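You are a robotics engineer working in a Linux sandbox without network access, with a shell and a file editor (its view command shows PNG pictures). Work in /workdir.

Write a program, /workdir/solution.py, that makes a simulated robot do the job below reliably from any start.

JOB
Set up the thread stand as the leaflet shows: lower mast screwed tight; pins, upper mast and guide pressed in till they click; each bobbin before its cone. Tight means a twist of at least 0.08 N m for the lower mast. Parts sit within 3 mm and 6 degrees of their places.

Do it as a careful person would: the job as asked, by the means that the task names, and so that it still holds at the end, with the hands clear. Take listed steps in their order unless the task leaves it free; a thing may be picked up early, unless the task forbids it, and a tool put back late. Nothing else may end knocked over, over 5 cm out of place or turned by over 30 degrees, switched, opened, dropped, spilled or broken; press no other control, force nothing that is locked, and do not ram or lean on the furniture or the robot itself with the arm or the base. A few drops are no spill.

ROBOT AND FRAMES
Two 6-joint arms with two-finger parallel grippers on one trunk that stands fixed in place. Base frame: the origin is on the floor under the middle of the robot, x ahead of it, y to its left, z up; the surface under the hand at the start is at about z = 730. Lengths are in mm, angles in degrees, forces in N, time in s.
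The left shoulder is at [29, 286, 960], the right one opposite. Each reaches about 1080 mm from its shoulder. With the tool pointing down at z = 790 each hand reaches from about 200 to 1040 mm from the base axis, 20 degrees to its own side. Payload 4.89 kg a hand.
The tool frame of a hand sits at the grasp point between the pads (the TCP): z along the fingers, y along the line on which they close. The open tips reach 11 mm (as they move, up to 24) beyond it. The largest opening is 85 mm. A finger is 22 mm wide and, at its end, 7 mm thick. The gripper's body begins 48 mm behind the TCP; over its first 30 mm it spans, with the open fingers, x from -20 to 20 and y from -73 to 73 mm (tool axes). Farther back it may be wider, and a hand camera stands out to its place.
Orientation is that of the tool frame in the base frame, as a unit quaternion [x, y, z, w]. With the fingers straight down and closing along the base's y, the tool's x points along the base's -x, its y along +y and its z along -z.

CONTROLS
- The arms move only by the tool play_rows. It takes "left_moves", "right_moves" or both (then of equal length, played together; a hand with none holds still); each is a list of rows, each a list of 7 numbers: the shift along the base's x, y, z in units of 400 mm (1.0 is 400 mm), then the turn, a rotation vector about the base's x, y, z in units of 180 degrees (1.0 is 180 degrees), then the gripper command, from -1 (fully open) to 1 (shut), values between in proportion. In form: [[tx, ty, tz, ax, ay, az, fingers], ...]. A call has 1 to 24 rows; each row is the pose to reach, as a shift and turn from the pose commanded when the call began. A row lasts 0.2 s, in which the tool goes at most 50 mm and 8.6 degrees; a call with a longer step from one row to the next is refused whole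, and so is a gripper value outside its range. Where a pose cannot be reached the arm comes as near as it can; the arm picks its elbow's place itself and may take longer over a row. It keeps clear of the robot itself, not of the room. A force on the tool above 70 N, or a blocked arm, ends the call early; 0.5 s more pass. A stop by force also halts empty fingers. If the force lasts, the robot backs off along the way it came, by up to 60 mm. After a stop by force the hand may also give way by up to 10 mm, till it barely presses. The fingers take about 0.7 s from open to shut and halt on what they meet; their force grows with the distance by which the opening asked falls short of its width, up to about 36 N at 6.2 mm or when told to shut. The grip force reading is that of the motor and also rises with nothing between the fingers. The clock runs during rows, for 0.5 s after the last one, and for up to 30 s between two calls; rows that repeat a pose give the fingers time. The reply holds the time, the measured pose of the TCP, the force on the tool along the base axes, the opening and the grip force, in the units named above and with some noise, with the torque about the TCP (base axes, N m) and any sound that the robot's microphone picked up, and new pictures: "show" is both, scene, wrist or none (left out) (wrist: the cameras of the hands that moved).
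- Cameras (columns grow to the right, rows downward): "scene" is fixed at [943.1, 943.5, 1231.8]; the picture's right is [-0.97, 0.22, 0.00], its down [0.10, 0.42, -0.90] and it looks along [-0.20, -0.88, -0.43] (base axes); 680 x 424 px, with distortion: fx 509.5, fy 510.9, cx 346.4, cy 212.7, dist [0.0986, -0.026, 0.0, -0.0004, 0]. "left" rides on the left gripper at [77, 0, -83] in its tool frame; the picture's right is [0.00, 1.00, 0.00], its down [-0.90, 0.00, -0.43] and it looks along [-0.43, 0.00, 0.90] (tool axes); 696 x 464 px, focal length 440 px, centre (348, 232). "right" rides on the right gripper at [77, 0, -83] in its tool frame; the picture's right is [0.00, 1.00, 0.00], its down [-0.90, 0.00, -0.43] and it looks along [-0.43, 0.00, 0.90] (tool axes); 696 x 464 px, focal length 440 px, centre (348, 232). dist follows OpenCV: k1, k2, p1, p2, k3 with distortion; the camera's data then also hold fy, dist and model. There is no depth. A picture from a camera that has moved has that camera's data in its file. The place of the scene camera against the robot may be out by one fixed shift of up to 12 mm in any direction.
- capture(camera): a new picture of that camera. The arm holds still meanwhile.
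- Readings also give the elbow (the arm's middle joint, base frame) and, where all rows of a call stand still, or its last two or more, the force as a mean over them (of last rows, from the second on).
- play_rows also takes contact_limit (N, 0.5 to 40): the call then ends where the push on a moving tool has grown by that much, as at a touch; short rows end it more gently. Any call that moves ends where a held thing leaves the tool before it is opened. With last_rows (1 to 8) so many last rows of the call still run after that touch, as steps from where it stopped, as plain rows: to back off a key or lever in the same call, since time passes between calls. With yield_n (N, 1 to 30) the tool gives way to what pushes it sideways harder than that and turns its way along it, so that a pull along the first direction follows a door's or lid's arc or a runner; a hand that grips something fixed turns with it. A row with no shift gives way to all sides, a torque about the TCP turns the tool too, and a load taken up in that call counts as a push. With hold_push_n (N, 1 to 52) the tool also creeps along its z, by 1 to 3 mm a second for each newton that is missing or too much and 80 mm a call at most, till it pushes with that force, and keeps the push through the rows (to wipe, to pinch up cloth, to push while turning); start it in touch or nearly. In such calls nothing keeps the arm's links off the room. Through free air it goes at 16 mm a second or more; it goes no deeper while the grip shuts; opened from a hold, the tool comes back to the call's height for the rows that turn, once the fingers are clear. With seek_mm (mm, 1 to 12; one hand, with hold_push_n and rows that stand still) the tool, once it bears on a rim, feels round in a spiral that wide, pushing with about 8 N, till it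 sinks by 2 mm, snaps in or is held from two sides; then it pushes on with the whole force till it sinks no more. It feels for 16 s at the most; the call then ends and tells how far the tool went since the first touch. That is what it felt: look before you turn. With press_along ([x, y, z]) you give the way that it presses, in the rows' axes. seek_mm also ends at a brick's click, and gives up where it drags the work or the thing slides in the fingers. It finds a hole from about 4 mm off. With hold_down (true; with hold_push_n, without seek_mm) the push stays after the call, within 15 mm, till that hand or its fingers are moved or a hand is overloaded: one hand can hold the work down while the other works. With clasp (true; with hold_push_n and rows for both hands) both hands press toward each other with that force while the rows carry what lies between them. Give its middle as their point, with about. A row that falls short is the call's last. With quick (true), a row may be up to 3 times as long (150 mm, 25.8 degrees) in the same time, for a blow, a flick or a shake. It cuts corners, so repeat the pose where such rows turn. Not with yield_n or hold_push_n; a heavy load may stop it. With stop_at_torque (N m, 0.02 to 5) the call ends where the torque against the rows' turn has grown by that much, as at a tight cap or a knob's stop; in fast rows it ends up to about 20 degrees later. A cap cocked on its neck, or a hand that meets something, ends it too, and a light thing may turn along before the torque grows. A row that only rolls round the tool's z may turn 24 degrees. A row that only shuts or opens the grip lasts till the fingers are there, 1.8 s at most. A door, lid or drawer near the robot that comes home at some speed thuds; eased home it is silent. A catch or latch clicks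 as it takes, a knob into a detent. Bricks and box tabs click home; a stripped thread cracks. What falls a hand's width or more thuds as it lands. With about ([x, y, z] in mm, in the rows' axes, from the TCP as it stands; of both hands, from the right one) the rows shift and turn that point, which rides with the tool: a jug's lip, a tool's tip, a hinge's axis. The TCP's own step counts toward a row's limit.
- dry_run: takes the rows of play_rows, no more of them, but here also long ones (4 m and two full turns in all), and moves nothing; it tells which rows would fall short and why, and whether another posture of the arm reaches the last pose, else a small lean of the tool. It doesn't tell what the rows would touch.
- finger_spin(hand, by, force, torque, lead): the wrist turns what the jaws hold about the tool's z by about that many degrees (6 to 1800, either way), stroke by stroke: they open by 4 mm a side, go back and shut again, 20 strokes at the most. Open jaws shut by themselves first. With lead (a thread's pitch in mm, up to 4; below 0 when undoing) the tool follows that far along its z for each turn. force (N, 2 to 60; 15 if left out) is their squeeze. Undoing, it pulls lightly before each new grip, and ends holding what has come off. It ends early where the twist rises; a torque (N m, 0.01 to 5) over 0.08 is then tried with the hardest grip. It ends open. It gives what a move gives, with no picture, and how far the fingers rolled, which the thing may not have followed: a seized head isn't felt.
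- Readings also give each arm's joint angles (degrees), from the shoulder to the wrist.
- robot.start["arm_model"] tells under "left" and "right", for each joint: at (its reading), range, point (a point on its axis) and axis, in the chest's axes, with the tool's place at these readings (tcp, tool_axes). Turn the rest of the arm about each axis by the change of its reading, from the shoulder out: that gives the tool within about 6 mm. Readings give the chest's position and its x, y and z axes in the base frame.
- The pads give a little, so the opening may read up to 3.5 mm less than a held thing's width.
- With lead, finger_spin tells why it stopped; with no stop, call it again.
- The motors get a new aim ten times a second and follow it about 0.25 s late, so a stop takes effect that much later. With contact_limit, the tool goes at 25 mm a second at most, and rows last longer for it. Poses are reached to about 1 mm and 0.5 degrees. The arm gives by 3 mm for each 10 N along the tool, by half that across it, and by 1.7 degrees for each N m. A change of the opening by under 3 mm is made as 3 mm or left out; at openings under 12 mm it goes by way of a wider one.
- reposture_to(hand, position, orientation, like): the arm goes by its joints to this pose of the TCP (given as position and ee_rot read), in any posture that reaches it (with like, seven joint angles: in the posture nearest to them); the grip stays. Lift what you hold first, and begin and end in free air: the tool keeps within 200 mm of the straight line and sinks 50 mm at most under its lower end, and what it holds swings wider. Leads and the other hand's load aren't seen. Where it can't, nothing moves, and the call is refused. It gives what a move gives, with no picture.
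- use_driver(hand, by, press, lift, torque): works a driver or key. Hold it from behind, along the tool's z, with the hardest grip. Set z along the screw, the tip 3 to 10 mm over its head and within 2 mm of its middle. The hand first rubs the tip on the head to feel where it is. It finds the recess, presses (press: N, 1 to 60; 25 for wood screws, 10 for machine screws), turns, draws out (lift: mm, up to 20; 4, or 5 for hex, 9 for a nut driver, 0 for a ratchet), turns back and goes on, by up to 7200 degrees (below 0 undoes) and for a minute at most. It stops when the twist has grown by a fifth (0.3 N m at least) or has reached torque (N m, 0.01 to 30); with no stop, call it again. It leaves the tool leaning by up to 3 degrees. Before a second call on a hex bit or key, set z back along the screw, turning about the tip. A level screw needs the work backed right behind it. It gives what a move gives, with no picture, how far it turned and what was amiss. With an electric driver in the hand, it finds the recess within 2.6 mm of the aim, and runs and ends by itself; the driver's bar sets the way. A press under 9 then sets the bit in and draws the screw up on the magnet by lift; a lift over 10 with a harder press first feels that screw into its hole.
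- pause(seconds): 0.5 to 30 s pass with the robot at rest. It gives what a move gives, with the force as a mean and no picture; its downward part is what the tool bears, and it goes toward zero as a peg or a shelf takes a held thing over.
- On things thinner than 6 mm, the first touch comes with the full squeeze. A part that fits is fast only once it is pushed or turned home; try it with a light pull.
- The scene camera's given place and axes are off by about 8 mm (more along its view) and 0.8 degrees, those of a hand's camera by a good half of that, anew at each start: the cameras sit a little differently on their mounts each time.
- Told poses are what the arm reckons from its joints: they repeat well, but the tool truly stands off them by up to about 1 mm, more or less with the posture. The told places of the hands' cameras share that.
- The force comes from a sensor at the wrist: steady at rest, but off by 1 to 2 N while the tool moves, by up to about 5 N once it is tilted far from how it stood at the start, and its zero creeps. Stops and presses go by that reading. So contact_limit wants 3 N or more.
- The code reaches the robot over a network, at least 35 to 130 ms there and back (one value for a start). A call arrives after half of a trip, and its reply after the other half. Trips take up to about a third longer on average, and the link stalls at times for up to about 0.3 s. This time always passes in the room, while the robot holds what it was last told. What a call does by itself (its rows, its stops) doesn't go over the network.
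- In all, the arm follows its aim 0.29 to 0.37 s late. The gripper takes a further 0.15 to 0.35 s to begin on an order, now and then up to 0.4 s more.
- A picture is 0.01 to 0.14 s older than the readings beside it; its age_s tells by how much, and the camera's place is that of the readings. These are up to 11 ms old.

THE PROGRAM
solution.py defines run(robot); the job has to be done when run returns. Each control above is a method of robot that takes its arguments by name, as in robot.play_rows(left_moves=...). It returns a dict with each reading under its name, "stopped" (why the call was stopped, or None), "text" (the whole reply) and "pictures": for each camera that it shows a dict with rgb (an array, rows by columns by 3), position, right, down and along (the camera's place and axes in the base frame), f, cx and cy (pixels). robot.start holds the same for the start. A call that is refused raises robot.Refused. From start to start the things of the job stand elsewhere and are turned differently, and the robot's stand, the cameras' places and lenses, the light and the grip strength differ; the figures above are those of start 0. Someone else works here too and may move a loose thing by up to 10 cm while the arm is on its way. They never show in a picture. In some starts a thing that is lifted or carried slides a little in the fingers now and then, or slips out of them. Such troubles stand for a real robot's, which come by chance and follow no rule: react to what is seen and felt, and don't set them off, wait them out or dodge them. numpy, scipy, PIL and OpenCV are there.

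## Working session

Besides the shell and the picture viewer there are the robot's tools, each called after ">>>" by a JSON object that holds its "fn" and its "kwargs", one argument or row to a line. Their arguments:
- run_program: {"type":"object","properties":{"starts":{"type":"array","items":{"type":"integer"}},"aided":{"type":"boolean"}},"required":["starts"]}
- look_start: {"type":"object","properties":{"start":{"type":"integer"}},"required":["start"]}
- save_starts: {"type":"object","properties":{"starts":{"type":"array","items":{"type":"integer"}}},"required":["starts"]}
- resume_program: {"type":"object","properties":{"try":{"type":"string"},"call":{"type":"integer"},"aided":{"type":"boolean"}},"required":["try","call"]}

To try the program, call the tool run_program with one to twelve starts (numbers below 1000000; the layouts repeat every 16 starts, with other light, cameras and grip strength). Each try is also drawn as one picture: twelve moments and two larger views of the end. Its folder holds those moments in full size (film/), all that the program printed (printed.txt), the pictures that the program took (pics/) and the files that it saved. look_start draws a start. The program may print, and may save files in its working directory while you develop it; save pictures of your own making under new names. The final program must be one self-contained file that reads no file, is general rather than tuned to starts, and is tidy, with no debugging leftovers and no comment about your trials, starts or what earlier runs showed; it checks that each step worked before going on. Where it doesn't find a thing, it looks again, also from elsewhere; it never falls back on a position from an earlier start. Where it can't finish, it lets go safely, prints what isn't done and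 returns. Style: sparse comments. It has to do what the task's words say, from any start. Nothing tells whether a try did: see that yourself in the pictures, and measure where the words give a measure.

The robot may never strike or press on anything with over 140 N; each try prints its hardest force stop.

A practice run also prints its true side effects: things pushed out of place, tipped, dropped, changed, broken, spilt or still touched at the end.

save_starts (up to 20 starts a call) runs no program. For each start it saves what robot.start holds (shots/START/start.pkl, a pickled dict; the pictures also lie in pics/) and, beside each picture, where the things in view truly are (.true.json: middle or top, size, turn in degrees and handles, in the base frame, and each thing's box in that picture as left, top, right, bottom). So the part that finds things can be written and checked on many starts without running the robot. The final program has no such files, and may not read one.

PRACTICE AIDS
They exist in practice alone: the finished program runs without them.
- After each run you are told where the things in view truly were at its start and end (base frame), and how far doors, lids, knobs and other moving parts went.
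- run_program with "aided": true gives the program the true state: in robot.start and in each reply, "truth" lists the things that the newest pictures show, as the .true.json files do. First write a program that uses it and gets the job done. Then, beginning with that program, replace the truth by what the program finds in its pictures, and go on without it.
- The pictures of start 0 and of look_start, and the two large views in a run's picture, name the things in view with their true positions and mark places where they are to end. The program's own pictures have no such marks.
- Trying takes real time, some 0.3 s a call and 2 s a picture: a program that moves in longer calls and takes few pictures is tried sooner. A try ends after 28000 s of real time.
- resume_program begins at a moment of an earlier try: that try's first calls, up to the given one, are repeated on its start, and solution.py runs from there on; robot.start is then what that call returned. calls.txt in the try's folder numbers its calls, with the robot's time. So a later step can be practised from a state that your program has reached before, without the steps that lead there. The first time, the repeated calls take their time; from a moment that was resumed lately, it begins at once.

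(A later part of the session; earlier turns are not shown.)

```bash
cd /workdir; ls; ls runs | tail -20; wc -l src/*.py
```

```text
dev
pics
runs
shots
solution.py
src
start0
026_start77
027_start81
027_start83
027_start84
027_start86
027_start87
027_start93
028_start109
028_start89
028_start91
028_start92
028_start94
028_start95
029_start89
030_start105
030_start106
030_start110
030_start113
030_start96
030_start99
   75 src/10_geometry.py
  214 src/20_shapes.py
  194 src/30_arm.py
  110 src/40_room.py
  252 src/50_vision.py
  292 src/60_job.py
  455 src/70_job.py
 1592 total
```

```bash
cd /workdir; cat runs/030_start99/printed.txt | cut -c1-220 | tail -80
```

```text
 [v15 c36]DROPS {12, 13, 6}
 [v16 c38] hand 0.77 0.77 [-0.3 -0.2 -0.1] 0.0   stand 0.96 [-0.2 -0.4 -0.1]  sunk 8.2 [0.3 0.2]  left 4.6 [-0.3, -0.2, 0.1] [v17 c45] close 0.83 [0.3 0.3 0.4] 0.3 grip 14.0/14.0 38N
  spin 930.0 None [785.6  55.1 847.1]
  spin 47.0 the twist at the wrist rose to the torque asked for [788.1  56.3 847.2]
 [v18 c54] seat 0.87 [0.1 0.2 0. ]  OK t 205
plan pin left cost 0 tilt 30 tip 103.3 [v19 c56] close 0.90 [-0.2 -0.3  0.2] 0.0 grip 8.0/8.0 38N
 [v20 c61] [v21 c63] hand 0.83 0.83 [-0.3 -0.1 -0.3] -0.1   stand 0.99 [ 0.4 -0.1 -0.1]  sunk 5.6 [ 0.4 -0.1]  left 6.4 [-0.5, -1.5, 5.1]  push left 0.0 True [-1.0, -1.7, 22.8] [v22 c70] seat 0.70 [-0.7 -0.2  0.1]  OK t 
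plan pin left cost 0 tilt 30 tip 103.3 [v23 c72] close 0.88 [-0.1 -0.2  0. ] 0.0 grip 8.0/8.0 38N
 [v24 c77] [v25 c79] hand 0.80 0.80 [-0.  -0.2  0.1] -0.2   stand 0.95 [0.3 0.1 0. ]  sunk 5.7 [0.2 0.1]  left 6.3 [1.4, -1.5, -1.3]  push left 0.2 True [-0.4, -1.7, 19.9] [v26 c86] seat 0.77 [-0.1  1.3  0.1]  OK t 263
plan pin left cost 0 tilt 40 tip 104.3 [v27 c88] close 0.89 [-0.2 -0.2  0. ] 0.0 grip 8.0/8.0 37N
 [v28 c93] [v29 c96] hand 0.73 0.73 [ 0.  -0.1  0.2] -0.3   stand 0.97 [-0.1  0.   0.1]  sunk 6.1 [-0.2  0.1]  left 5.9 [0.0, -1.8, 5.7]  push left -0.5 True [-1.2, -1.4, 24.5] [v30 c103] seat 0.74 [ 0.1  0.  -0.1]  OK t
plan cone holder left cost 0 tilt 30 tip 23.1 [v31 c106] close 0.81 [ 0.1 -0.2 -0.3] 0.0 grip 25.6/26.4 38N
 [v32 c111] [v33 c113] hand 0.79 0.79 [-0.5 -0.1 -0.1] 0.1   stand 0.74 [-0.1  0.1 -0.1]  lean 0.90 [ 0.4  0.4 -0. ]  sunk 8.3 [-0.3 -0.1]  left 0.7 [0.4, -2.0, 1.3] [v34 c120] seat 0.82 [-0.4 -0.2  0.1]  OK t 343
plan cone holder left cost 0 tilt 30 tip 23.1 [v35 c122] close 0.89 [-0.  -0.8 -0.5] 0.0 grip 0.0/26.4 31N
cone holder: the fingers didn't close on it
 [v36 c129] [v37 c131] [v38 c133]  spot cone holder 0.85 [-325. -112.   17.] 0
plan cone holder left cost 0 tilt 30 tip 23.1 [v39 c135] close 0.85 [ 0.3 -0.7 -0.3] 0.0 grip 26.4/26.4 38N
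 [v40 c140]  !! 141 stopped in row 6 (left hand): the held thing left the tool; the commanded pose is now the measured one
cone holder: it slipped out of the fingers
 [v41 c144] [v42 c146] [v43 c148]  spot cone holder 0.83 [-291. -116.   17.] 0
plan cone holder left cost 0 tilt 30 tip 23.1 [v44 c150] close 0.87 [-0.1 -0.8 -0.3] 0.0 grip 25.6/26.4 38N
  !! 154 stopped in row 8 (left hand): the held thing left the tool; the commanded pose is now the measured one
cone holder: it slipped out of the fingers
 [v45 c157] [v46 c159] [v47 c161]  spot cone holder 0.83 [-290. -118.   17.] 0
plan cone holder left cost 0 tilt 30 tip 23.1 [v48 c163] close 0.87 [ 0.1 -0.5 -0.3] 0.0 grip 25.6/26.4 38N
 [v49 c168] [v50 c170] hand 0.83 0.83 [-0.3 -0.2 -0.3] 0.1   stand 0.94 [ 0.1  0.1 -0. ]  lean 0.79 [ 0.9 -0.7  0. ]  sunk 8.3 [ 0.3 -0. ]  left 0.3 [1.0, -1.2, 1.9] [v51 c177] seat 0.76 [-0.1  1.3  0.1]  OK t 474
plan cone holder left cost 0 tilt 30 tip 23.1 [v52 c179] close 0.86 [ 0.  -0.7 -1.2] 0.3 grip 26.0/26.4 38N
 [v53 c184] DROP cone holder [291.   3.   0.]
cone holder: dropped on purpose
real 1053 s, cpu 76 s
Traceback (most recent call last):
  File "solution.py", line 1635, in run
    try: _run(r)
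         ~~~~^^^
  File "solution.py", line 1586, in run
    job.assemble()
    ~~~~~~~~~~~~^^
  File "solution.py", line 1669, in _asm2
    try: _asm(j)
         ~~~~^^^
  File "solution.py", line 1554, in assemble
    self.recover(kind, shift(*seat), regrip=attempt % 3 == 0)
    ~~~~~~~~~~~~^^^^^^^^^^^^^^^^^^^^^^^^^^^^^^^^^^^^^^^^^^^^^
  File "solution.py", line 1546, in recover
    self.search(point)
    ~~~~~~~~~~~^^^^^^^
  File "solution.py", line 1133, in search
    self.spot(views, least)
    ~~~~~~~~~^^^^^^^^^^^^^^
  File "solution.py", line 1085, in spot
    seen[kind.shape] = list(self.sightings(plan, kind, fallen))
                       ~~~~^^^^^^^^^^^^^^^^^^^^^^^^^^^^^^^^^^^^
  File "solution.py", line 1052, in sightings
    for T in self.guesses(plan, kind, fallen):
             ~~~~~~~~~~~~^^^^^^^^^^^^^^^^^^^^
  File "solution.py", line 1048, in guesses
    yield from plan.candidates(outline, rests, allowed & free, 12 if kind.rack else 6)
               ~~~~~~~~~~~~~~~^^^^^^^^^^^^^^^^^^^^^^^^^^^^^^^^^^^^^^^^^^^^^^^^^^^^^^^^
  File "solution.py", line 783, in candidates
    a, b = self.edges(4 * round(z / 4))[:, i:i + self.size[1], j:j + self.size[0]]
           ~~~~~~~~~~^^^^^^^^^^^^^^^^^^
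  File "solution.py", line 765, in edges
    self.slices[height] = now = np.pad(total / count, ((0, 0), (self.PAD,) * 2, (self.PAD,) * 2))
                                ~~~~~~^^^^^^^^^^^^^^^^^^^^^^^^^^^^^^^^^^^^^^^^^^^^^^^^^^^^^^^^^^^
ValueError: operands could not be broadcast together with remapped shapes [original->remapped]: (3,2)  and requested shape (0,2)
```

```bash
cd /workdir; cat src/10_geometry.py src/20_shapes.py
```

```text
"""Sets up the thread stand in the leaflet's order, by sight (hand cameras), touch and sound.

Lengths are in mm and angles in degrees. Poses are 4 x 4 matrices. The stand's frame lies on top of
its base, x along the row of pins and y towards the mast. A part's frame lies at its foot, z up.
"""
from dataclasses import dataclass
from itertools import islice

import cv2
import numpy as np
from numpy.linalg import inv, norm
from scipy.spatial.transform import Rotation

X, Y, Z = np.eye(3)


def unit(v):
    return v / np.maximum(norm(v, axis=-1, keepdims=True), 1e-9)


def pose(place=(0, 0, 0), axes=np.eye(3)):
    T = np.eye(4)
    T[:3, :3], T[:3, 3] = axes, place
    return T


def shift(x=0, y=0, z=0):
    return pose((x, y, z))


def turn(axis, degrees):
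    return pose(axes=Rotation.from_rotvec(np.radians(degrees) * np.asarray(axis)).as_matrix())


def moved(T, by):
    return pose(T[:3, 3] + by, T[:3, :3])


def twisted(T, twist):
    """T shifted by twist[:3] and turned about its own origin by twist[3:] (radians)."""
    return pose(T[:3, 3] + twist[:3], Rotation.from_rotvec(twist[3:]).as_matrix() @ T[:3, :3])


def twist_between(A, B):
    return np.r_[B[:3, 3] - A[:3, 3], Rotation.from_matrix(B[:3, :3] @ A[:3, :3].T).as_rotvec()]


def apply(T, points):
    return np.asarray(points, float) @ T[:3, :3].T + T[:3, 3]


def angle(a, b):
    return np.degrees(np.arctan2(norm(np.cross(a, b)), np.dot(a, b)))


def heading(v):
    return np.degrees(np.arctan2(v[1], v[0]))


def wrap(degrees):
    return (degrees + 180) % 360 - 180


def aligned(T, axis):
    """T turned the shortest way so that its z lies along axis."""
    return twisted(T, np.r_[0, 0, 0, unit(np.cross(T[:3, 2], axis)) * np.radians(angle(T[:3, 2], axis))])


def grid(*axes):
    return np.stack(np.meshgrid(*axes, indexing="ij"), -1).reshape(-1, len(axes)).astype(float)


SPINS = np.array([turn(Z, spin) for spin in range(0, 360, 15)])


# ---------------------------------------------------------------- the parts

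class Turned:
    """A body of revolution. profile: (radius, height) from foot to top; rims: the circles that show as edges."""

    def __init__(self, profile, rims=(), place=np.eye(4)):
        self.radii, self.heights = np.array(profile, float).T
        self.rims, self.place, self.back = rims, place, inv(place)
        self.walls = [(a, b) for a, b in zip(profile, profile[1:]) if b[1] > a[1]]
        self.levels = np.concatenate([np.linspace(a[1] + 0.3, b[1] - 0.3, 4) for a, b in self.walls])

    def hides(self, points, eye):
        """Tries each line of sight at some levels and where it passes nearest to the axis."""
        points = apply(self.back, points)
        ray = apply(self.back, eye) - points + 1e-6
        nearest = -np.sum((points * ray)[:, :2], 1) / np.sum(ray[:, :2] ** 2, 1)
        f = np.clip(np.c_[nearest, (self.levels - points[:, 2:]) / ray[:, 2:]], 0, 1)
        x, y, z = points.T[..., None] + f * ray.T[..., None]
        inside = np.hypot(x, y) < np.interp(z, self.heights, self.radii, 0, 0) - 0.3
        return np.any(inside & (f * norm(ray, axis=1)[:, None] > 0.8), 1)

    def outline(self, eye):
        """Points on the rims and flanks as seen from eye, and the edges' directions there."""
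        eye = apply(inv(self.place), eye)
        near = unit(eye * [1, 1, 0] + 1e-6 * X)
        across = np.cross(Z, near)
        points, ways = [np.zeros((0, 3))], [np.zeros((0, 3))]
        for r, z in self.rims:
            t = np.linspace(0, 2 * np.pi, int(np.clip(3 * r, 16, 40)), endpoint=False)[:, None]
            points.append(z * Z + r * (np.cos(t) * near + np.sin(t) * across))
            ways.append(np.cos(t) * across - np.sin(t) * near)
        for (r0, z0), (r1, z1) in self.walls:
            cos = (r0 + (r1 - r0) * (eye[2] - z0) / (z1 - z0)) / max(eye @ near, 1e-3)
            count = int(min((z1 - z0) * unit(eye - z0 * Z) @ near / 2, 5 * r0, 20))
            for side in (-1, 1) if count > 1 and abs(cos) < 0.9 else ():
                out = cos * near + side * np.sqrt(1 - cos ** 2) * across
                way = (z1 - z0) * Z + (r1 - r0) * out
                points.append(z0 * Z + r0 * out + np.linspace(0, 1, count + 2)[1:-1, None] * way)
                ways.append(np.tile(unit(way), (count, 1)))
        return apply(self.place, np.vstack(points)), np.vstack(ways) @ self.place[:3, :3].T

    def solids(self):
        for (r0, z0), (r1, z1) in self.walls:
            cuts = np.linspace(0, 1, 1 + max(1, int(np.ceil(abs(r1 - r0) / 2.5))))
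            for f0, f1 in zip(cuts, cuts[1:]):
                r = max(r0 + f0 * (r1 - r0), r0 + f1 * (r1 - r0))
                yield self.place @ shift(z=z0 + (f0 + f1) / 2 * (z1 - z0)), (r, 0, (f1 - f0) * (z1 - z0) / 2)


class Lines:
    """Flat rectangles (left, right, front, back) and circles (x, y, radius) in the plane z = 0."""

    def __init__(self, rectangles=(), circles=(), spacing=6):
        points, ways = [], []
        for x0, x1, y0, y1 in rectangles:
            for way, line in ((X, grid(np.arange(x0 + 12, x1 - 11, spacing), [y0, y1], [0])),
                              (Y, grid([x0, x1], np.arange(y0 + 12, y1 - 11, spacing), [0]))):
                points.append(line)
                ways.append(np.tile(way, (len(line), 1)))
        t = np.linspace(0, 2 * np.pi, 20, endpoint=False)[:, None]
        for x, y, r in circles:
            points.append([x, y, 0] + r * (np.cos(t) * X + np.sin(t) * Y))
            ways.append(np.cos(t) * Y - np.sin(t) * X)
        self.points, self.ways = np.vstack(points), np.vstack(ways)

    def outline(self, eye):
        return self.points, self.ways


class Shape:
    def __init__(self, *pieces):
        self.pieces = pieces
        self.solids = [solid for piece in pieces for solid in piece.solids()]
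        balls = []
        for place, (r, _, half) in self.solids:
            ring = [(0, 0)] if r < 8 else [(r - 3) * turn(Z, a)[:2, 0] for a in range(0, 360, 45)]
            for z in np.linspace(-half, half, 2 + int(half / 5)) * max(0, 1 - 3 / half):
                balls += [[*apply(place, [x, y, z]), min(r, 3)] for x, y in ring]
        self.balls = np.array(balls)
        self.middle = self.balls[:, :3].mean(0)
        self.size = norm(self.balls[:, :3] - self.middle, axis=1).max() + 3
        self.top = pieces[0].heights[-1]

    def balls_at(self, T):
        return np.c_[apply(T, self.balls[:, :3]), self.balls[:, 3]]

    def outline(self, eye):
        points, ways = map(np.vstack, zip(*(piece.outline(eye) for piece in self.pieces)))
        shown = ~np.any([piece.hides(points, eye) for piece in self.pieces], 0)
        return points[shown], ways[shown]


class Sheet:
    """A thin upright or leaning sheet, from its foot's middle along y, as something that only hides."""

    def __init__(self, half_width, length):
        self.half = np.array([half_width, length / 2])
        self.pieces, self.middle, self.size = [self], length / 2 * Y, norm(self.half)

    def hides(self, points, eye):
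        crossing = points + (eye - points) * (points[:, 2:] / (points[:, 2:] - eye[2] + 1e-9))
        return (points[:, 2] * eye[2] < 0) & np.all(abs(crossing - self.middle)[:, :2] < self.half, 1)


def in_sight(points, eye, things):
    """Which of the points none of the things (shape, pose) hides."""
    shown, rays = np.ones(len(points), bool), unit(points - eye)
    for shape, T in things:
        if len(points) and norm(np.cross(rays, apply(T, shape.middle) - eye), axis=1).min() < shape.size:
            back = inv(T)
            for piece in shape.pieces:
                shown &= ~piece.hides(apply(back, points), apply(back, eye))
    return shown


def solids_of(things):
    return [(T @ place, half) for shape, T in things for place, half in shape.solids]


def box(x0, x1, y0, y1, z0, z1, frame=np.eye(4)):
    """A solid is a pose and half sizes; a half size of zero in y makes it a cylinder."""
    return frame @ shift((x0 + x1) / 2, (y0 + y1) / 2, (z0 + z1) / 2), ((x1 - x0) / 2, (y1 - y0) / 2, (z1 - z0) / 2)


ROW, STUD_Y, PEG_Y = (-80, 0, 80), 54, -52
BASE_HEIGHT, MAT_HEIGHT, TABLE_Z = 16, 8.5, 730
BASE_GILDING = Lines([(-117.5, 117.5, -67.5, 67.5)], [(x, 0, 8.25) for x in ROW])
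MAT_EDGES = Lines([(-422, 422, -157, 157)], spacing=12)
STUD = Shape(Turned([(4, 0), (4, 13.5)], [(3.3, 13.5)]))
PEG = Shape(Turned([(2.7, 0), (2.7, 15)], [(2.3, 15)]))
PIN_CUP, MAST_CUP = (Shape(Turned([(11, 0), (11, top)], [(11, 0), (11, top)])) for top in (21.5, 17.7))
LEAFLET, LEAFLET_PLACE = Sheet(213, 302), shift(0, 171, -8) @ turn(X, 60)
RED, CREAM, TEAL = (-0.55, 0.9, -0.18), (0.45, 0.16, -0.25), (0.1, -0.43, -0.15)
WHITE, BLACK, STEEL, BRASSY = (0.5, 0.12, -0.15), (-0.75, 0.18, -0.15), (0, 0.15, -0.12), (0, 0.17, -0.3)


@dataclass(eq=False)
class Kind:
    name: str
    shape: Shape
    colour: tuple       # log green, log red/green and log blue/green, less those of the mat
    hold: float         # the height on its axis at which it is gripped
    depth: float        # how far the fingertips go beyond that
    lying: float        # its tilt when it lies on its side
    travel: float       # how far it slides from first touch to its seat
    click: float = 0    # the push that snaps it in, if it snaps
    rack: Shape = None  # what it is stored in or on
    thread: float = 0   # how much of the travel is made by screwing

    def __post_init__(self):
        self.stored = Shape(*self.shape.pieces, *self.rack.pieces) if self.rack else self.shape

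    @property
    def width(self):
        body = self.shape.pieces[0]
        return 2 * np.interp(self.hold - self.depth, body.heights, body.radii)


@dataclass(eq=False)
class Part:
    kind: Kind
    pose: np.ndarray = None     # None while it is held or missing
    seated: bool = False


@dataclass
class Load:
    part: Part
    inside: np.ndarray          # the part's pose in the tool frame
    width: float

    @property
    def hold(self):
        """The height on the part's axis that is nearest to the pads."""
        return apply(inv(self.inside), 14 * Z)[2]

    def balls(self):
        return self.part.kind.shape.balls_at(self.inside)


CONE = Shape(Turned([(23, 0), (27.1, 10), (18.5, 86), (17.1, 87.9), (8.6, 88.7), (8.6, 95)], [(27.1, 10), (17.1, 87.9), (8.6, 95), (5.7, 95)]))
BOBBIN = Shape(Turned([(9.75, 0), (9.75, 11.2)], [(9.75, 1), (9.75, 10.9), (4, 10.9)]))
LOWER_MAST = Kind("lower mast", Shape(Turned([(12.7, 0), (12.7, 16), (7, 16), (7, 100)], [(12.7, 0), (12.7, 16), (7, 16), (7, 100), (4.3, 100)])),
                  BRASSY, hold=82, depth=12, lying=93.5, travel=13.5, rack=STUD, thread=4)
PIN = Kind("pin", Shape(Turned([(4, 0), (4, 124.7), (2.7, 126)], [(3.9, 0.5), (4, 124.7), (2.7, 126)])),
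           STEEL, hold=112, depth=10, lying=90, travel=12, click=21, rack=PIN_CUP)
HOLDER = Kind("cone holder", Shape(Turned([(24.2, 0), (24.2, 3), (15, 3), (11.5, 39.7)], [(24.2, 0), (24.2, 3), (4.1, 39.7)])),
              WHITE, hold=30, depth=8, lying=109, travel=114)
CONES = [Kind(f"{name} cone", CONE, colour, hold=70, depth=12, lying=97, travel=110)
         for name, colour in (("red", RED), ("cream", CREAM), ("teal", TEAL))]
CAP = Kind("cap", Shape(Turned([(13.9, 0), (13.9, 2.3), (8.4, 2.3), (8.4, 18.7), (4, 21)], [(13.9, 0), (13.9, 2.3), (8.4, 18.7)])),
           BLACK, hold=15, depth=9, lying=109, travel=15)
BOBBINS = [Kind(f"{name} bobbin", BOBBIN, colour, hold=6, depth=3.5, lying=90, travel=15)
           for name, colour in (("red", RED), ("cream", CREAM), ("teal", TEAL))]
UPPER_MAST = Kind("upper mast", Shape(Turned([(3.9, 0), (3.9, 20), (6.9, 20), (6.9, 32), (5, 32), (5, 104), (3.4, 104), (3.4, 115), (2.3, 116)],
                                             [(3.9, 1), (6.9, 20), (6.9, 32), (5, 32), (5, 104), (3.4, 115), (2.3, 116)])),
                  STEEL, hold=90, depth=10, lying=91.4, travel=19, click=24, rack=MAST_CUP)
GUIDE = Kind("guide", Shape(Turned([(8, 0), (8, 16), (4, 18)], [(8, 16)]),
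                            Turned([(1.9, 8), (1.9, 45)], place=shift(z=2) @ turn(X, 90)),
                            *[Turned([(1.9, 9), (1.9, 71)], place=shift(0, -54, 2) @ turn(Y, a)) for a in (90, -90)],
                            *[Turned([(8.6, 0), (8.6, 3.7)], [(8.6, 3.7), (4.2, 3.7)], shift(x, -54)) for x in ROW]),
             (0.3, 0.12, -0.12), hold=11.5, depth=6, lying=165, travel=12, click=30)

# The leaflet's steps: what goes where in the stand's frame.
STEPS = [(LOWER_MAST, (0, STUD_Y, 0)),
         *[(PIN, (x, 0, -12)) for x in ROW],
         *[(HOLDER, (x, 0, 0)) for x in ROW],
         *[(cone, (x, 0, 4)) for cone, x in zip(CONES, ROW)],
         *[(CAP, (x, 0, 99)) for x in ROW],
         *[(bobbin, (x, PEG_Y, 0)) for bobbin, x in zip(BOBBINS, ROW)],
         (UPPER_MAST, (0, STUD_Y, 81)),
         (GUIDE, (0, STUD_Y, 185))]
```

```bash
cd /workdir; cat src/30_arm.py src/40_room.py
```

```text
# ---------------------------------------------------------------- the robot

FINGERS_DOWN = turn(Y, 180)
CAMERA = shift(77.1, 0, -82.6) @ turn(Y, -25.4) @ turn(Z, 90)
WIDEST, PAD_HALF = 85, 11
UPPER_ARM, FOREARM, WRIST_ASIDE, WRIST_LINK, WRIST_TO_TCP = 425, 392, 134, 100, 242
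SHOULDERS = {"left": np.array([60., 420, 960]), "right": np.array([60., -420, 960])}
ROW_MM, ROW_DEGREES, CALL_ROWS = 42, 8, 24
GIVE = 0.53                   # mm for each newton
STAND_OFF, SPARE = 70, 16     # how far back the hand takes its last look, and how much wider than a part it opens


class Lost(Exception):
    """A step went wrong in a way that a fresh look may mend."""


def tool_turn(yaw, tilt):
    """Fingers down, then tilted forward (the camera sinks), then turned about the vertical."""
    return turn(Z, yaw) @ turn(Y, -tilt) @ FINGERS_DOWN


def fingertip(opening):
    """How far the tips stand beyond the TCP: they swing on 57 mm links."""
    return 24 - 57.15 * (1 - np.cos(np.arcsin(opening / 114.3 - 0.103)))


def hand_balls(opening):
    """Balls (x, y, z, radius) in the tool frame that fill the gripper and its camera."""
    y, z = opening / 2, fingertip(opening)
    finger = np.vstack([
        grid([-11, 0, 11], [y, y + 6.5], [z], [0]),
        grid([-7.5, 0, 7.5], [y + 3.5], z - np.arange(4, 36, 6), [3.5]),
        grid([-4, 4], [y + 7], z - np.arange(15, 46, 8), [6]),
        *[grid([-7, 7], [(1 - f) * (y + 23) + f * (y / 10 + 60)], [(1 - f) * (z - 48) - f * 70], [10]) for f in (0, 0.33, 0.67, 1)],
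        grid([-13, 0, 13], [y / 2 + 9], [z / 2 - 50], [7]),
        grid([-14, -7, 0, 7, 14], [0, 10, 20], [-54], [6]),
        grid([0], [8, 25], [-68, -86], [21]),
        grid([0], [48], [-74], [14]),
    ])
    flange = np.c_[31 * SPINS[::2, :2, 0], np.tile([-109, 8], (12, 1))]
    trunk = grid([0], [0], [-130, -155, -185, -215], [42])
    socket = grid([-38, -50], [-8, 8], [-87, -100, -113], [8])
    camera = [[45, 0, -117, 8], [56, 0, -112, 8], [66, 0, -107, 8], [85, 0, -97, 21]]
    return np.vstack([finger, finger * [1, -1, 1, 1], flange, trunk, socket, camera])


def posture(side, poses):
    """For tool poses (n, 4, 4): how near each is to the arm's limits (1 or more: beyond them), the last
    joint's angle, balls (n, k, 4) that fill the wrist and forearm, and the upper arm's ends (n, 2, 3)."""
    mirror = np.array([1, 1 if side == "left" else -1, 1])
    tcp, x, z = (poses[:, :3, 3] - SHOULDERS[side]) * mirror, poses[:, :3, 0] * mirror, poses[:, :3, 2] * mirror
    wrist = tcp - WRIST_TO_TCP * z
    pan = np.arctan2(wrist[:, 1], wrist[:, 0]) + np.arcsin(np.minimum(WRIST_ASIDE / norm(wrist[:, :2], axis=1), 1))
    out = np.c_[np.cos(pan), np.sin(pan), 0 * pan]
    aside = np.cross(Z, out)
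    link = unit(np.cross(z, aside))
    end = wrist - WRIST_LINK * link + WRIST_ASIDE * aside
    ahead, span = np.sum(end * out, 1), norm(end, axis=1)
    bend = np.arccos(np.clip((span ** 2 - UPPER_ARM ** 2 - FOREARM ** 2) / (2 * UPPER_ARM * FOREARM), -1, 1))
    lift = np.arctan2(ahead, end[:, 2]) - np.arctan2(FOREARM * np.sin(bend), UPPER_ARM + FOREARM * np.cos(bend))
    roll = np.degrees(np.arctan2(np.sum(np.cross(link, x) * z, 1), -np.sum(link * x, 1)))
    strain = np.max([(span - 740) / 72, (198 - span) / 50, (260 - ahead) / 170, (abs(roll) - 150) / 21,
                     (abs(np.sum(z * aside, 1)) - 0.7) / 0.23, 0 * span], axis=0)
    elbow = UPPER_ARM * (np.sin(lift)[:, None] * out + np.cos(lift)[:, None] * Z)
    middles = [wrist, wrist + 30 * link, end - WRIST_ASIDE * aside, end - 65 * aside, end, end + 30 * aside]
    middles += [end + f * (elbow - end) for f in (0.2, 0.4, 0.6)]
    middles = np.stack(middles, 1) * mirror + SHOULDERS[side]
    upper = np.stack([-WRIST_ASIDE * aside, elbow - WRIST_ASIDE * aside], 1) * mirror + SHOULDERS[side]
    return strain, roll, np.concatenate([middles, np.full(middles.shape[:2] + (1,), 52.)], 2), upper


def line(start, goal, extra_turn=0):
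    """Closely spaced poses from start to goal; extra_turn sends the hand the other way round."""
    yaw = wrap(2 * np.degrees(np.arctan2(*Rotation.from_matrix(goal[:3, :3] @ start[:3, :3].T).as_quat()[2:])))
    rest = twist_between(start, pose(goal[:3, 3], turn(Z, -yaw)[:3, :3] @ goal[:3, :3]))
    yaw = np.radians(yaw + extra_turn)
    f = np.linspace(0, 1, 2 + int(max(norm(rest[:3]) / 10, np.hypot(yaw, norm(rest[3:])) / 0.06)))[:, None]
    poses = np.tile(start, (len(f), 1, 1))
    poses[:, :3, :3] = (Rotation.from_rotvec(f * yaw * Z) * Rotation.from_rotvec(f * rest[3:])).as_matrix() @ start[:3, :3]
    poses[:, :3, 3] += f * rest[:3]
    return poses


def paced(path, step):
    """Poses for rows along a path (its start left out), easing in and out."""
    twists = [twist_between(A, B) for A, B in zip(path, path[1:])]
    effort = np.cumsum([0] + [max(norm(t[:3]) / step, np.degrees(norm(t[3:])) / ROW_DEGREES, 1e-6) for t in twists])
    pace = np.ones(int(np.ceil(effort[-1])))
    if len(pace) > 2:
        pace = np.r_[0.5, pace[1:], 0.5]
    spots = np.interp(np.cumsum(pace)[:-1] / pace.sum() * effort[-1], effort, np.arange(len(path)))
    return [twisted(path[int(s)], s % 1 * twists[int(s)]) for s in spots] + [path[-1]]


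class Hand:
    def __init__(self, robot, side):
        self.robot, self.side = robot, side
        self.mount = np.eye(4)      # the camera's true pose in its told one
        self.bias = np.zeros(6)     # the tool's pose by the last picture, less that by the readings
        self.calibrated = self.clicked = False
        self.load = None
        self.fingers = WIDEST
        self.note(robot.start)

    def note(self, reply, aim=None):
        """Takes in a reply. pose is where the tool is; aim is where it is told to be, and lies beyond in a push."""
        self.reply = reply
        self.clicked |= any(line.startswith("heard") and ("snap" in line or "click" in line) for line in reply["text"].splitlines())
        self.opening = reply[self.side + "_opening"]
        self.pose = twisted(pose(reply[self.side + "_position"], Rotation.from_quat(reply[self.side + "_ee_rot"]).as_matrix()), self.bias)
        self.stopped = reply["stopped"] or ("out of reach" if "out of reach" in reply["text"] else None)
        self.aim = self.pose if aim is None or self.stopped else aim
        return reply

    def play(self, poses, **options):
        """Plays the poses as rows. Returns why they were stopped, or None."""
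        for first in range(0, len(poses), CALL_ROWS):
            chunk = poses[first:first + CALL_ROWS]
            rows = [[*(twist_between(self.aim, T) / np.repeat([400, np.pi], 3)).tolist(), 1 - 2 * self.fingers / WIDEST] for T in chunk]
            try:
                self.note(self.robot.play_rows(**{self.side + "_moves": rows}, **options), None if "hold_push_n" in options else chunk[-1])
            except self.robot.Refused as refusal:
                raise Lost(f"a move was refused: {refusal}")
            if self.load and self.opening < self.load.width - 5:
                self.load = None
                raise Lost("it slipped out of the fingers")
            if self.stopped:
                break
        return self.stopped

    def follow(self, poses):
        """Moves through free air and lets the arm settle. If it meets something, it goes back a little."""
        trail = [self.aim] + poses
        stopped = self.play(poses + poses[-1:])
        if stopped:
            here = np.argmin([norm(twist_between(T, self.pose) * np.repeat([1, 200], 3)) for T in trail])
            self.play(paced(line(self.aim, trail[max(here - 2, 0)]), 15))
        if stopped or norm(self.pose[:3, 3] - poses[-1][:3, 3]) > 6:
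            raise Lost(f"the {self.side} arm fell short of its pose ({stopped})")

    def move(self, goal, step=15):
        self.follow(paced(line(self.aim, goal), step))

    def feel(self, by, force, step=2.5, first=0):
        """Shifts the aim slowly by this much, after a first small jump. True if the tool met something on the way."""
        poses = paced(line(moved(self.aim, first), moved(self.aim, first + by)), step)
        return bool(self.play(poses + poses[-1:], contact_limit=force))

    def push_down(self, way, force):
        """Lowers the tool by way and on, so that it pushes with this force on what stops it there or before."""
        self.feel((self.pose[2, 3] - self.aim[2, 3] - way - GIVE * force - 1) * Z, force, 1.5 if way < 20 else 5)

    def relax(self):
        if norm(self.aim[:3, 3] - self.pose[:3, 3]) > 2:
            self.play([moved(self.aim, self.pose[:3, 3] - self.aim[:3, 3])])

    def set_fingers(self, opening):
        self.fingers = float(min(opening, WIDEST))
        if opening:
            self.load = None
        if abs(self.fingers - self.opening) > 3:
            self.play([self.aim])

    def back_off(self):
        self.relax()
        if self.fingers < 1 < self.opening:
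            self.set_fingers(self.opening + SPARE)
        self.move(self.aim @ shift(z=-STAND_OFF), 12)

    def load_pose(self):
        return self.pose @ self.load.inside

    def balls(self, poses, opening=None, load=None):
        """Balls (n, k, 4) that fill hand, load and forearm at these poses."""
        own = hand_balls(max(self.opening, self.fingers) if opening is None else opening)
        if load is not None:
            own = np.vstack([own, load])
        middles = np.einsum("nij,kj->nki", poses[:, :3, :3], own[:, :3]) + poses[:, None, :3, 3]
        radii = np.broadcast_to(own[:, 3:], middles.shape[:2] + (1,))
        return np.concatenate([np.concatenate([middles, radii], 2), posture(self.side, poses)[2]], 1)

    def solids(self, T):
        """What the other arm must keep clear of when this one's tool is at T."""
        shoulder, elbow = posture(self.side, T[None])[3][0]
        upper = aligned(pose((shoulder + elbow) / 2), elbow - shoulder), (75, 0, UPPER_ARM / 2 + 75)
        return [upper] + [(pose(b[:3]), (b[3] + 15, 0, b[3] + 15)) for b in self.balls(T[None])[0] if b[3] > 20]

    def snap(self):
        view = View(self.robot.capture(camera=self.side)["pictures"][self.side], self)
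        self.bias += twist_between(self.pose, view.tool)
        self.pose = self.aim = view.tool
        return view


# ---------------------------------------------------------------- keeping clear

def clearance(balls, solids):
    """For balls (n, k, 4): the least gap to the solids, one figure for each of the n."""
    gap = np.full(balls.shape[:2], 60.)
    for place, (hx, hy, hz) in solids:
        reach = np.abs(place[:3, :3]) @ [hx, hy or hx, hz] + 30
        near = np.all(np.abs(balls[..., :3] - place[:3, 3]) < reach + balls[..., 3:], 2)
        p = np.abs((balls[near, :3] - place[:3, 3]) @ place[:3, :3])
        q = p - [hx, hy, hz] if hy else np.c_[norm(p[:, :2], axis=1) - hx, p[:, 2] - hz]
        gap[near] = np.minimum(gap[near], norm(np.maximum(q, 0), axis=1) + np.minimum(q.max(1), 0) - balls[near, 3])
    return gap.min(1)


def furniture(mat):
    """The robot's own mount, the walls, and the leaflet that stands behind the mat."""
    solids = [box(-200, 170, -590, 590, 700, 802)] + [(pose(shoulder - 40 * Z), (85, 0, 125)) for shoulder in SHOULDERS.values()]
    solids += [box(-2000, 2000, 500, 900, -100, 1500, mat), box(1400, 1800, -2000, 2000, -100, 1500, mat)]
    return solids + [box(-195, 195, 250, 400, -20, 110, mat), box(-213, 213, 0, 302, -25, 2, mat @ LEAFLET_PLACE)]


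def lifted(hand, T, height):
    """T raised to this height, and drawn in towards the shoulder if the arm could not reach it there."""
    T = moved(T, max(0, height - T[2, 3]) * Z)
    inward = unit((SHOULDERS[hand.side] - T[:3, 3]) * [1, 1, 0])
    options = np.array([moved(T, d * inward) for d in (0, 20, 40, 70, 100, 150, -40, -80)])
    return options[np.argmin(np.maximum(posture(hand.side, options)[0], 0.8))]


def swung(hand, path, drawn_in):
    """The path bent so that the wrist swings round the shoulder, drawn in by so much half way."""
    wrist = (path[:, :2, 3] - WRIST_TO_TCP * path[:, :2, 2] - SHOULDERS[hand.side][:2]) @ [1, 1j]
    f = np.linspace(0, 1, len(path))
    radius = abs(wrist[0]) * (1 - f) + abs(wrist[-1]) * f - drawn_in * np.sin(np.pi * f)
    bent = radius * np.exp(1j * (np.angle(wrist[0]) * (1 - f) + np.angle(wrist[-1]) * f)) - wrist
    path = path.copy()
    path[:, :2, 3] += np.c_[bent.real, bent.imag]
    return path


def route(hand, goal, solids, lowest):
    """The lowest free way to goal (up, across, down) as poses for rows."""
    load = None if hand.load is None else hand.load.balls()

    def gaps(poses):
        return clearance(hand.balls(np.array(poses), load=load), solids)

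    def workable(path):
        strain, roll, *_ = posture(hand.side, path)
        return strain.max() < max(1, strain[0] + 0.02) and np.abs(np.diff(roll)).max() < 40

    start_gap, goal_gap = gaps([hand.aim, goal])
    low = max(lowest, min(hand.aim[2, 3], goal[2, 3]))
    for margin in (20, 8, 2):
        for height in np.arange(low, 1180, 25):
            a, b = lifted(hand, hand.aim, height), lifted(hand, goal, height)
            straight = [line(a, b, extra) for extra in (0, 360, -360)]
            for across in filter(workable, straight + [swung(hand, p, d) for d in (0, 90, -70) for p in straight]):
                legs = [line(hand.aim, a), across, line(b, goal)]
                path = np.concatenate(legs)
                away = norm(path[:, None, :3, 3] - [hand.aim[:3, 3], goal[:3, 3]], axis=2)
                wanted = np.minimum(margin, np.min([start_gap - 2, goal_gap - 2] + away * 0.08, 1))
                if workable(path) and np.all(gaps(path) >= wanted):
                    legs = [paced(leg, 30 if hand.load else ROW_MM) for leg in legs if np.ptp(leg, axis=0).max() > 1e-6]
                    return [T for leg in legs for T in leg + leg[-1:]] or [goal]
    raise Lost(f"no free way for the {hand.side} hand")


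def viewpoints(hand, point, distance, solids, yaw=None, tilt=-15):
    """Free tool poses that have point in view, those first that come nearest to this yaw and tilt."""
    options = grid(np.arange(-180, 180, 15), [-28, -15, 0, 15, 30, 45], [0.8, 1, 1.25])
    poses = np.array([tool_turn((yaw or 0) + dy, t) for dy, t, _ in options])
    sight = CAMERA[:3, :3] @ unit(np.array([0, -0.1, 1]))
    poses[:, :3, 3] = point - distance * options[:, 2:] * (poses[:, :3, :3] @ sight) - poses[:, :3, :3] @ CAMERA[:3, 3]
    strain, roll, *_ = posture(hand.side, poses)
    turning = abs(roll - posture(hand.side, hand.aim[None])[1]) / 150 if yaw is None else abs(options[:, 0]) / 60
    cost = turning + abs(options[:, 1] - tilt) / 15 + 5 * abs(options[:, 2] - 1) + strain
    poses = poses[[i for i in np.argsort(cost) if strain[i] < 0.85][:120]]
    return poses[clearance(hand.balls(poses, WIDEST), solids) > 20] if len(poses) else poses


def grips(kind):
    """Ways to hold a part, the plainest first: a cost, and the tool's poses in the part's frame all round its axis."""
    options = []
    for tilt in (*range(-60, 61, 10), -75, 75, -90, 90):
        shallowest = 1 if abs(tilt) > 45 and not kind.rack else max(-4.5, kind.hold + 5.2 - kind.shape.top)
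        lowerings = (0, 22, 44) if kind.rack and abs(tilt) > 55 else (0,)
        options += [(abs(tilt - 2) / 20 + less / 4 + lower / 12, tilt, kind.depth - less, kind.hold - lower)
                    for less in (0, 2, 4, 7, 10, 12, 14) for lower in lowerings if kind.depth - less > shallowest]
    spins = SPINS[SPINS[:, 1, 0] > 0.2] if kind is GUIDE else SPINS    # the guide's arm stays in the camera's view
    for cost, tilt, depth, hold in sorted(options):
        yield cost, spins @ shift(z=hold) @ tool_turn(0, tilt) @ shift(z=depth - fingertip(kind.width))


def stance(hand, kind, place, grasps, rise, ground, solids):
    """For each grasp on a part at place: how awkward it is to come in, and to lift the part by rise (inf: not at all)."""
    tools = place @ grasps
    poses = np.array([tools @ shift(z=-d) for d in np.linspace(0, STAND_OFF, 4)] + [shift(z=h) @ tools for h in (rise / 2, rise + 10)])
    strain = posture(hand.side, poses.reshape(-1, 4, 4))[0].reshape(len(poses), -1).max(0)
    cost = np.where(strain < 0.9, 2 * strain ** 2, np.inf)
    for opening, margin in ((kind.width + 8, -1.5), (kind.width + SPARE, 1.5)):
        if len(fine := np.flatnonzero(np.isfinite(cost))):
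            balls = hand.balls(tools[fine], opening)
            cost[fine[(clearance(balls, ground) < 1.5) | (clearance(balls, solids_of([(kind.shape, place)])) < margin)]] = np.inf
    if len(fine := np.flatnonzero(np.isfinite(cost))):
        gap = clearance(hand.balls(poses[:, fine].reshape(-1, 4, 4), kind.width + SPARE), solids).reshape(len(poses), -1).min(0)
        cost[fine] += np.interp(gap, (2.5, 4, 6, 9, 16), (5, 3, 1.4, 0.6, 0), left=np.inf)
    return cost
```

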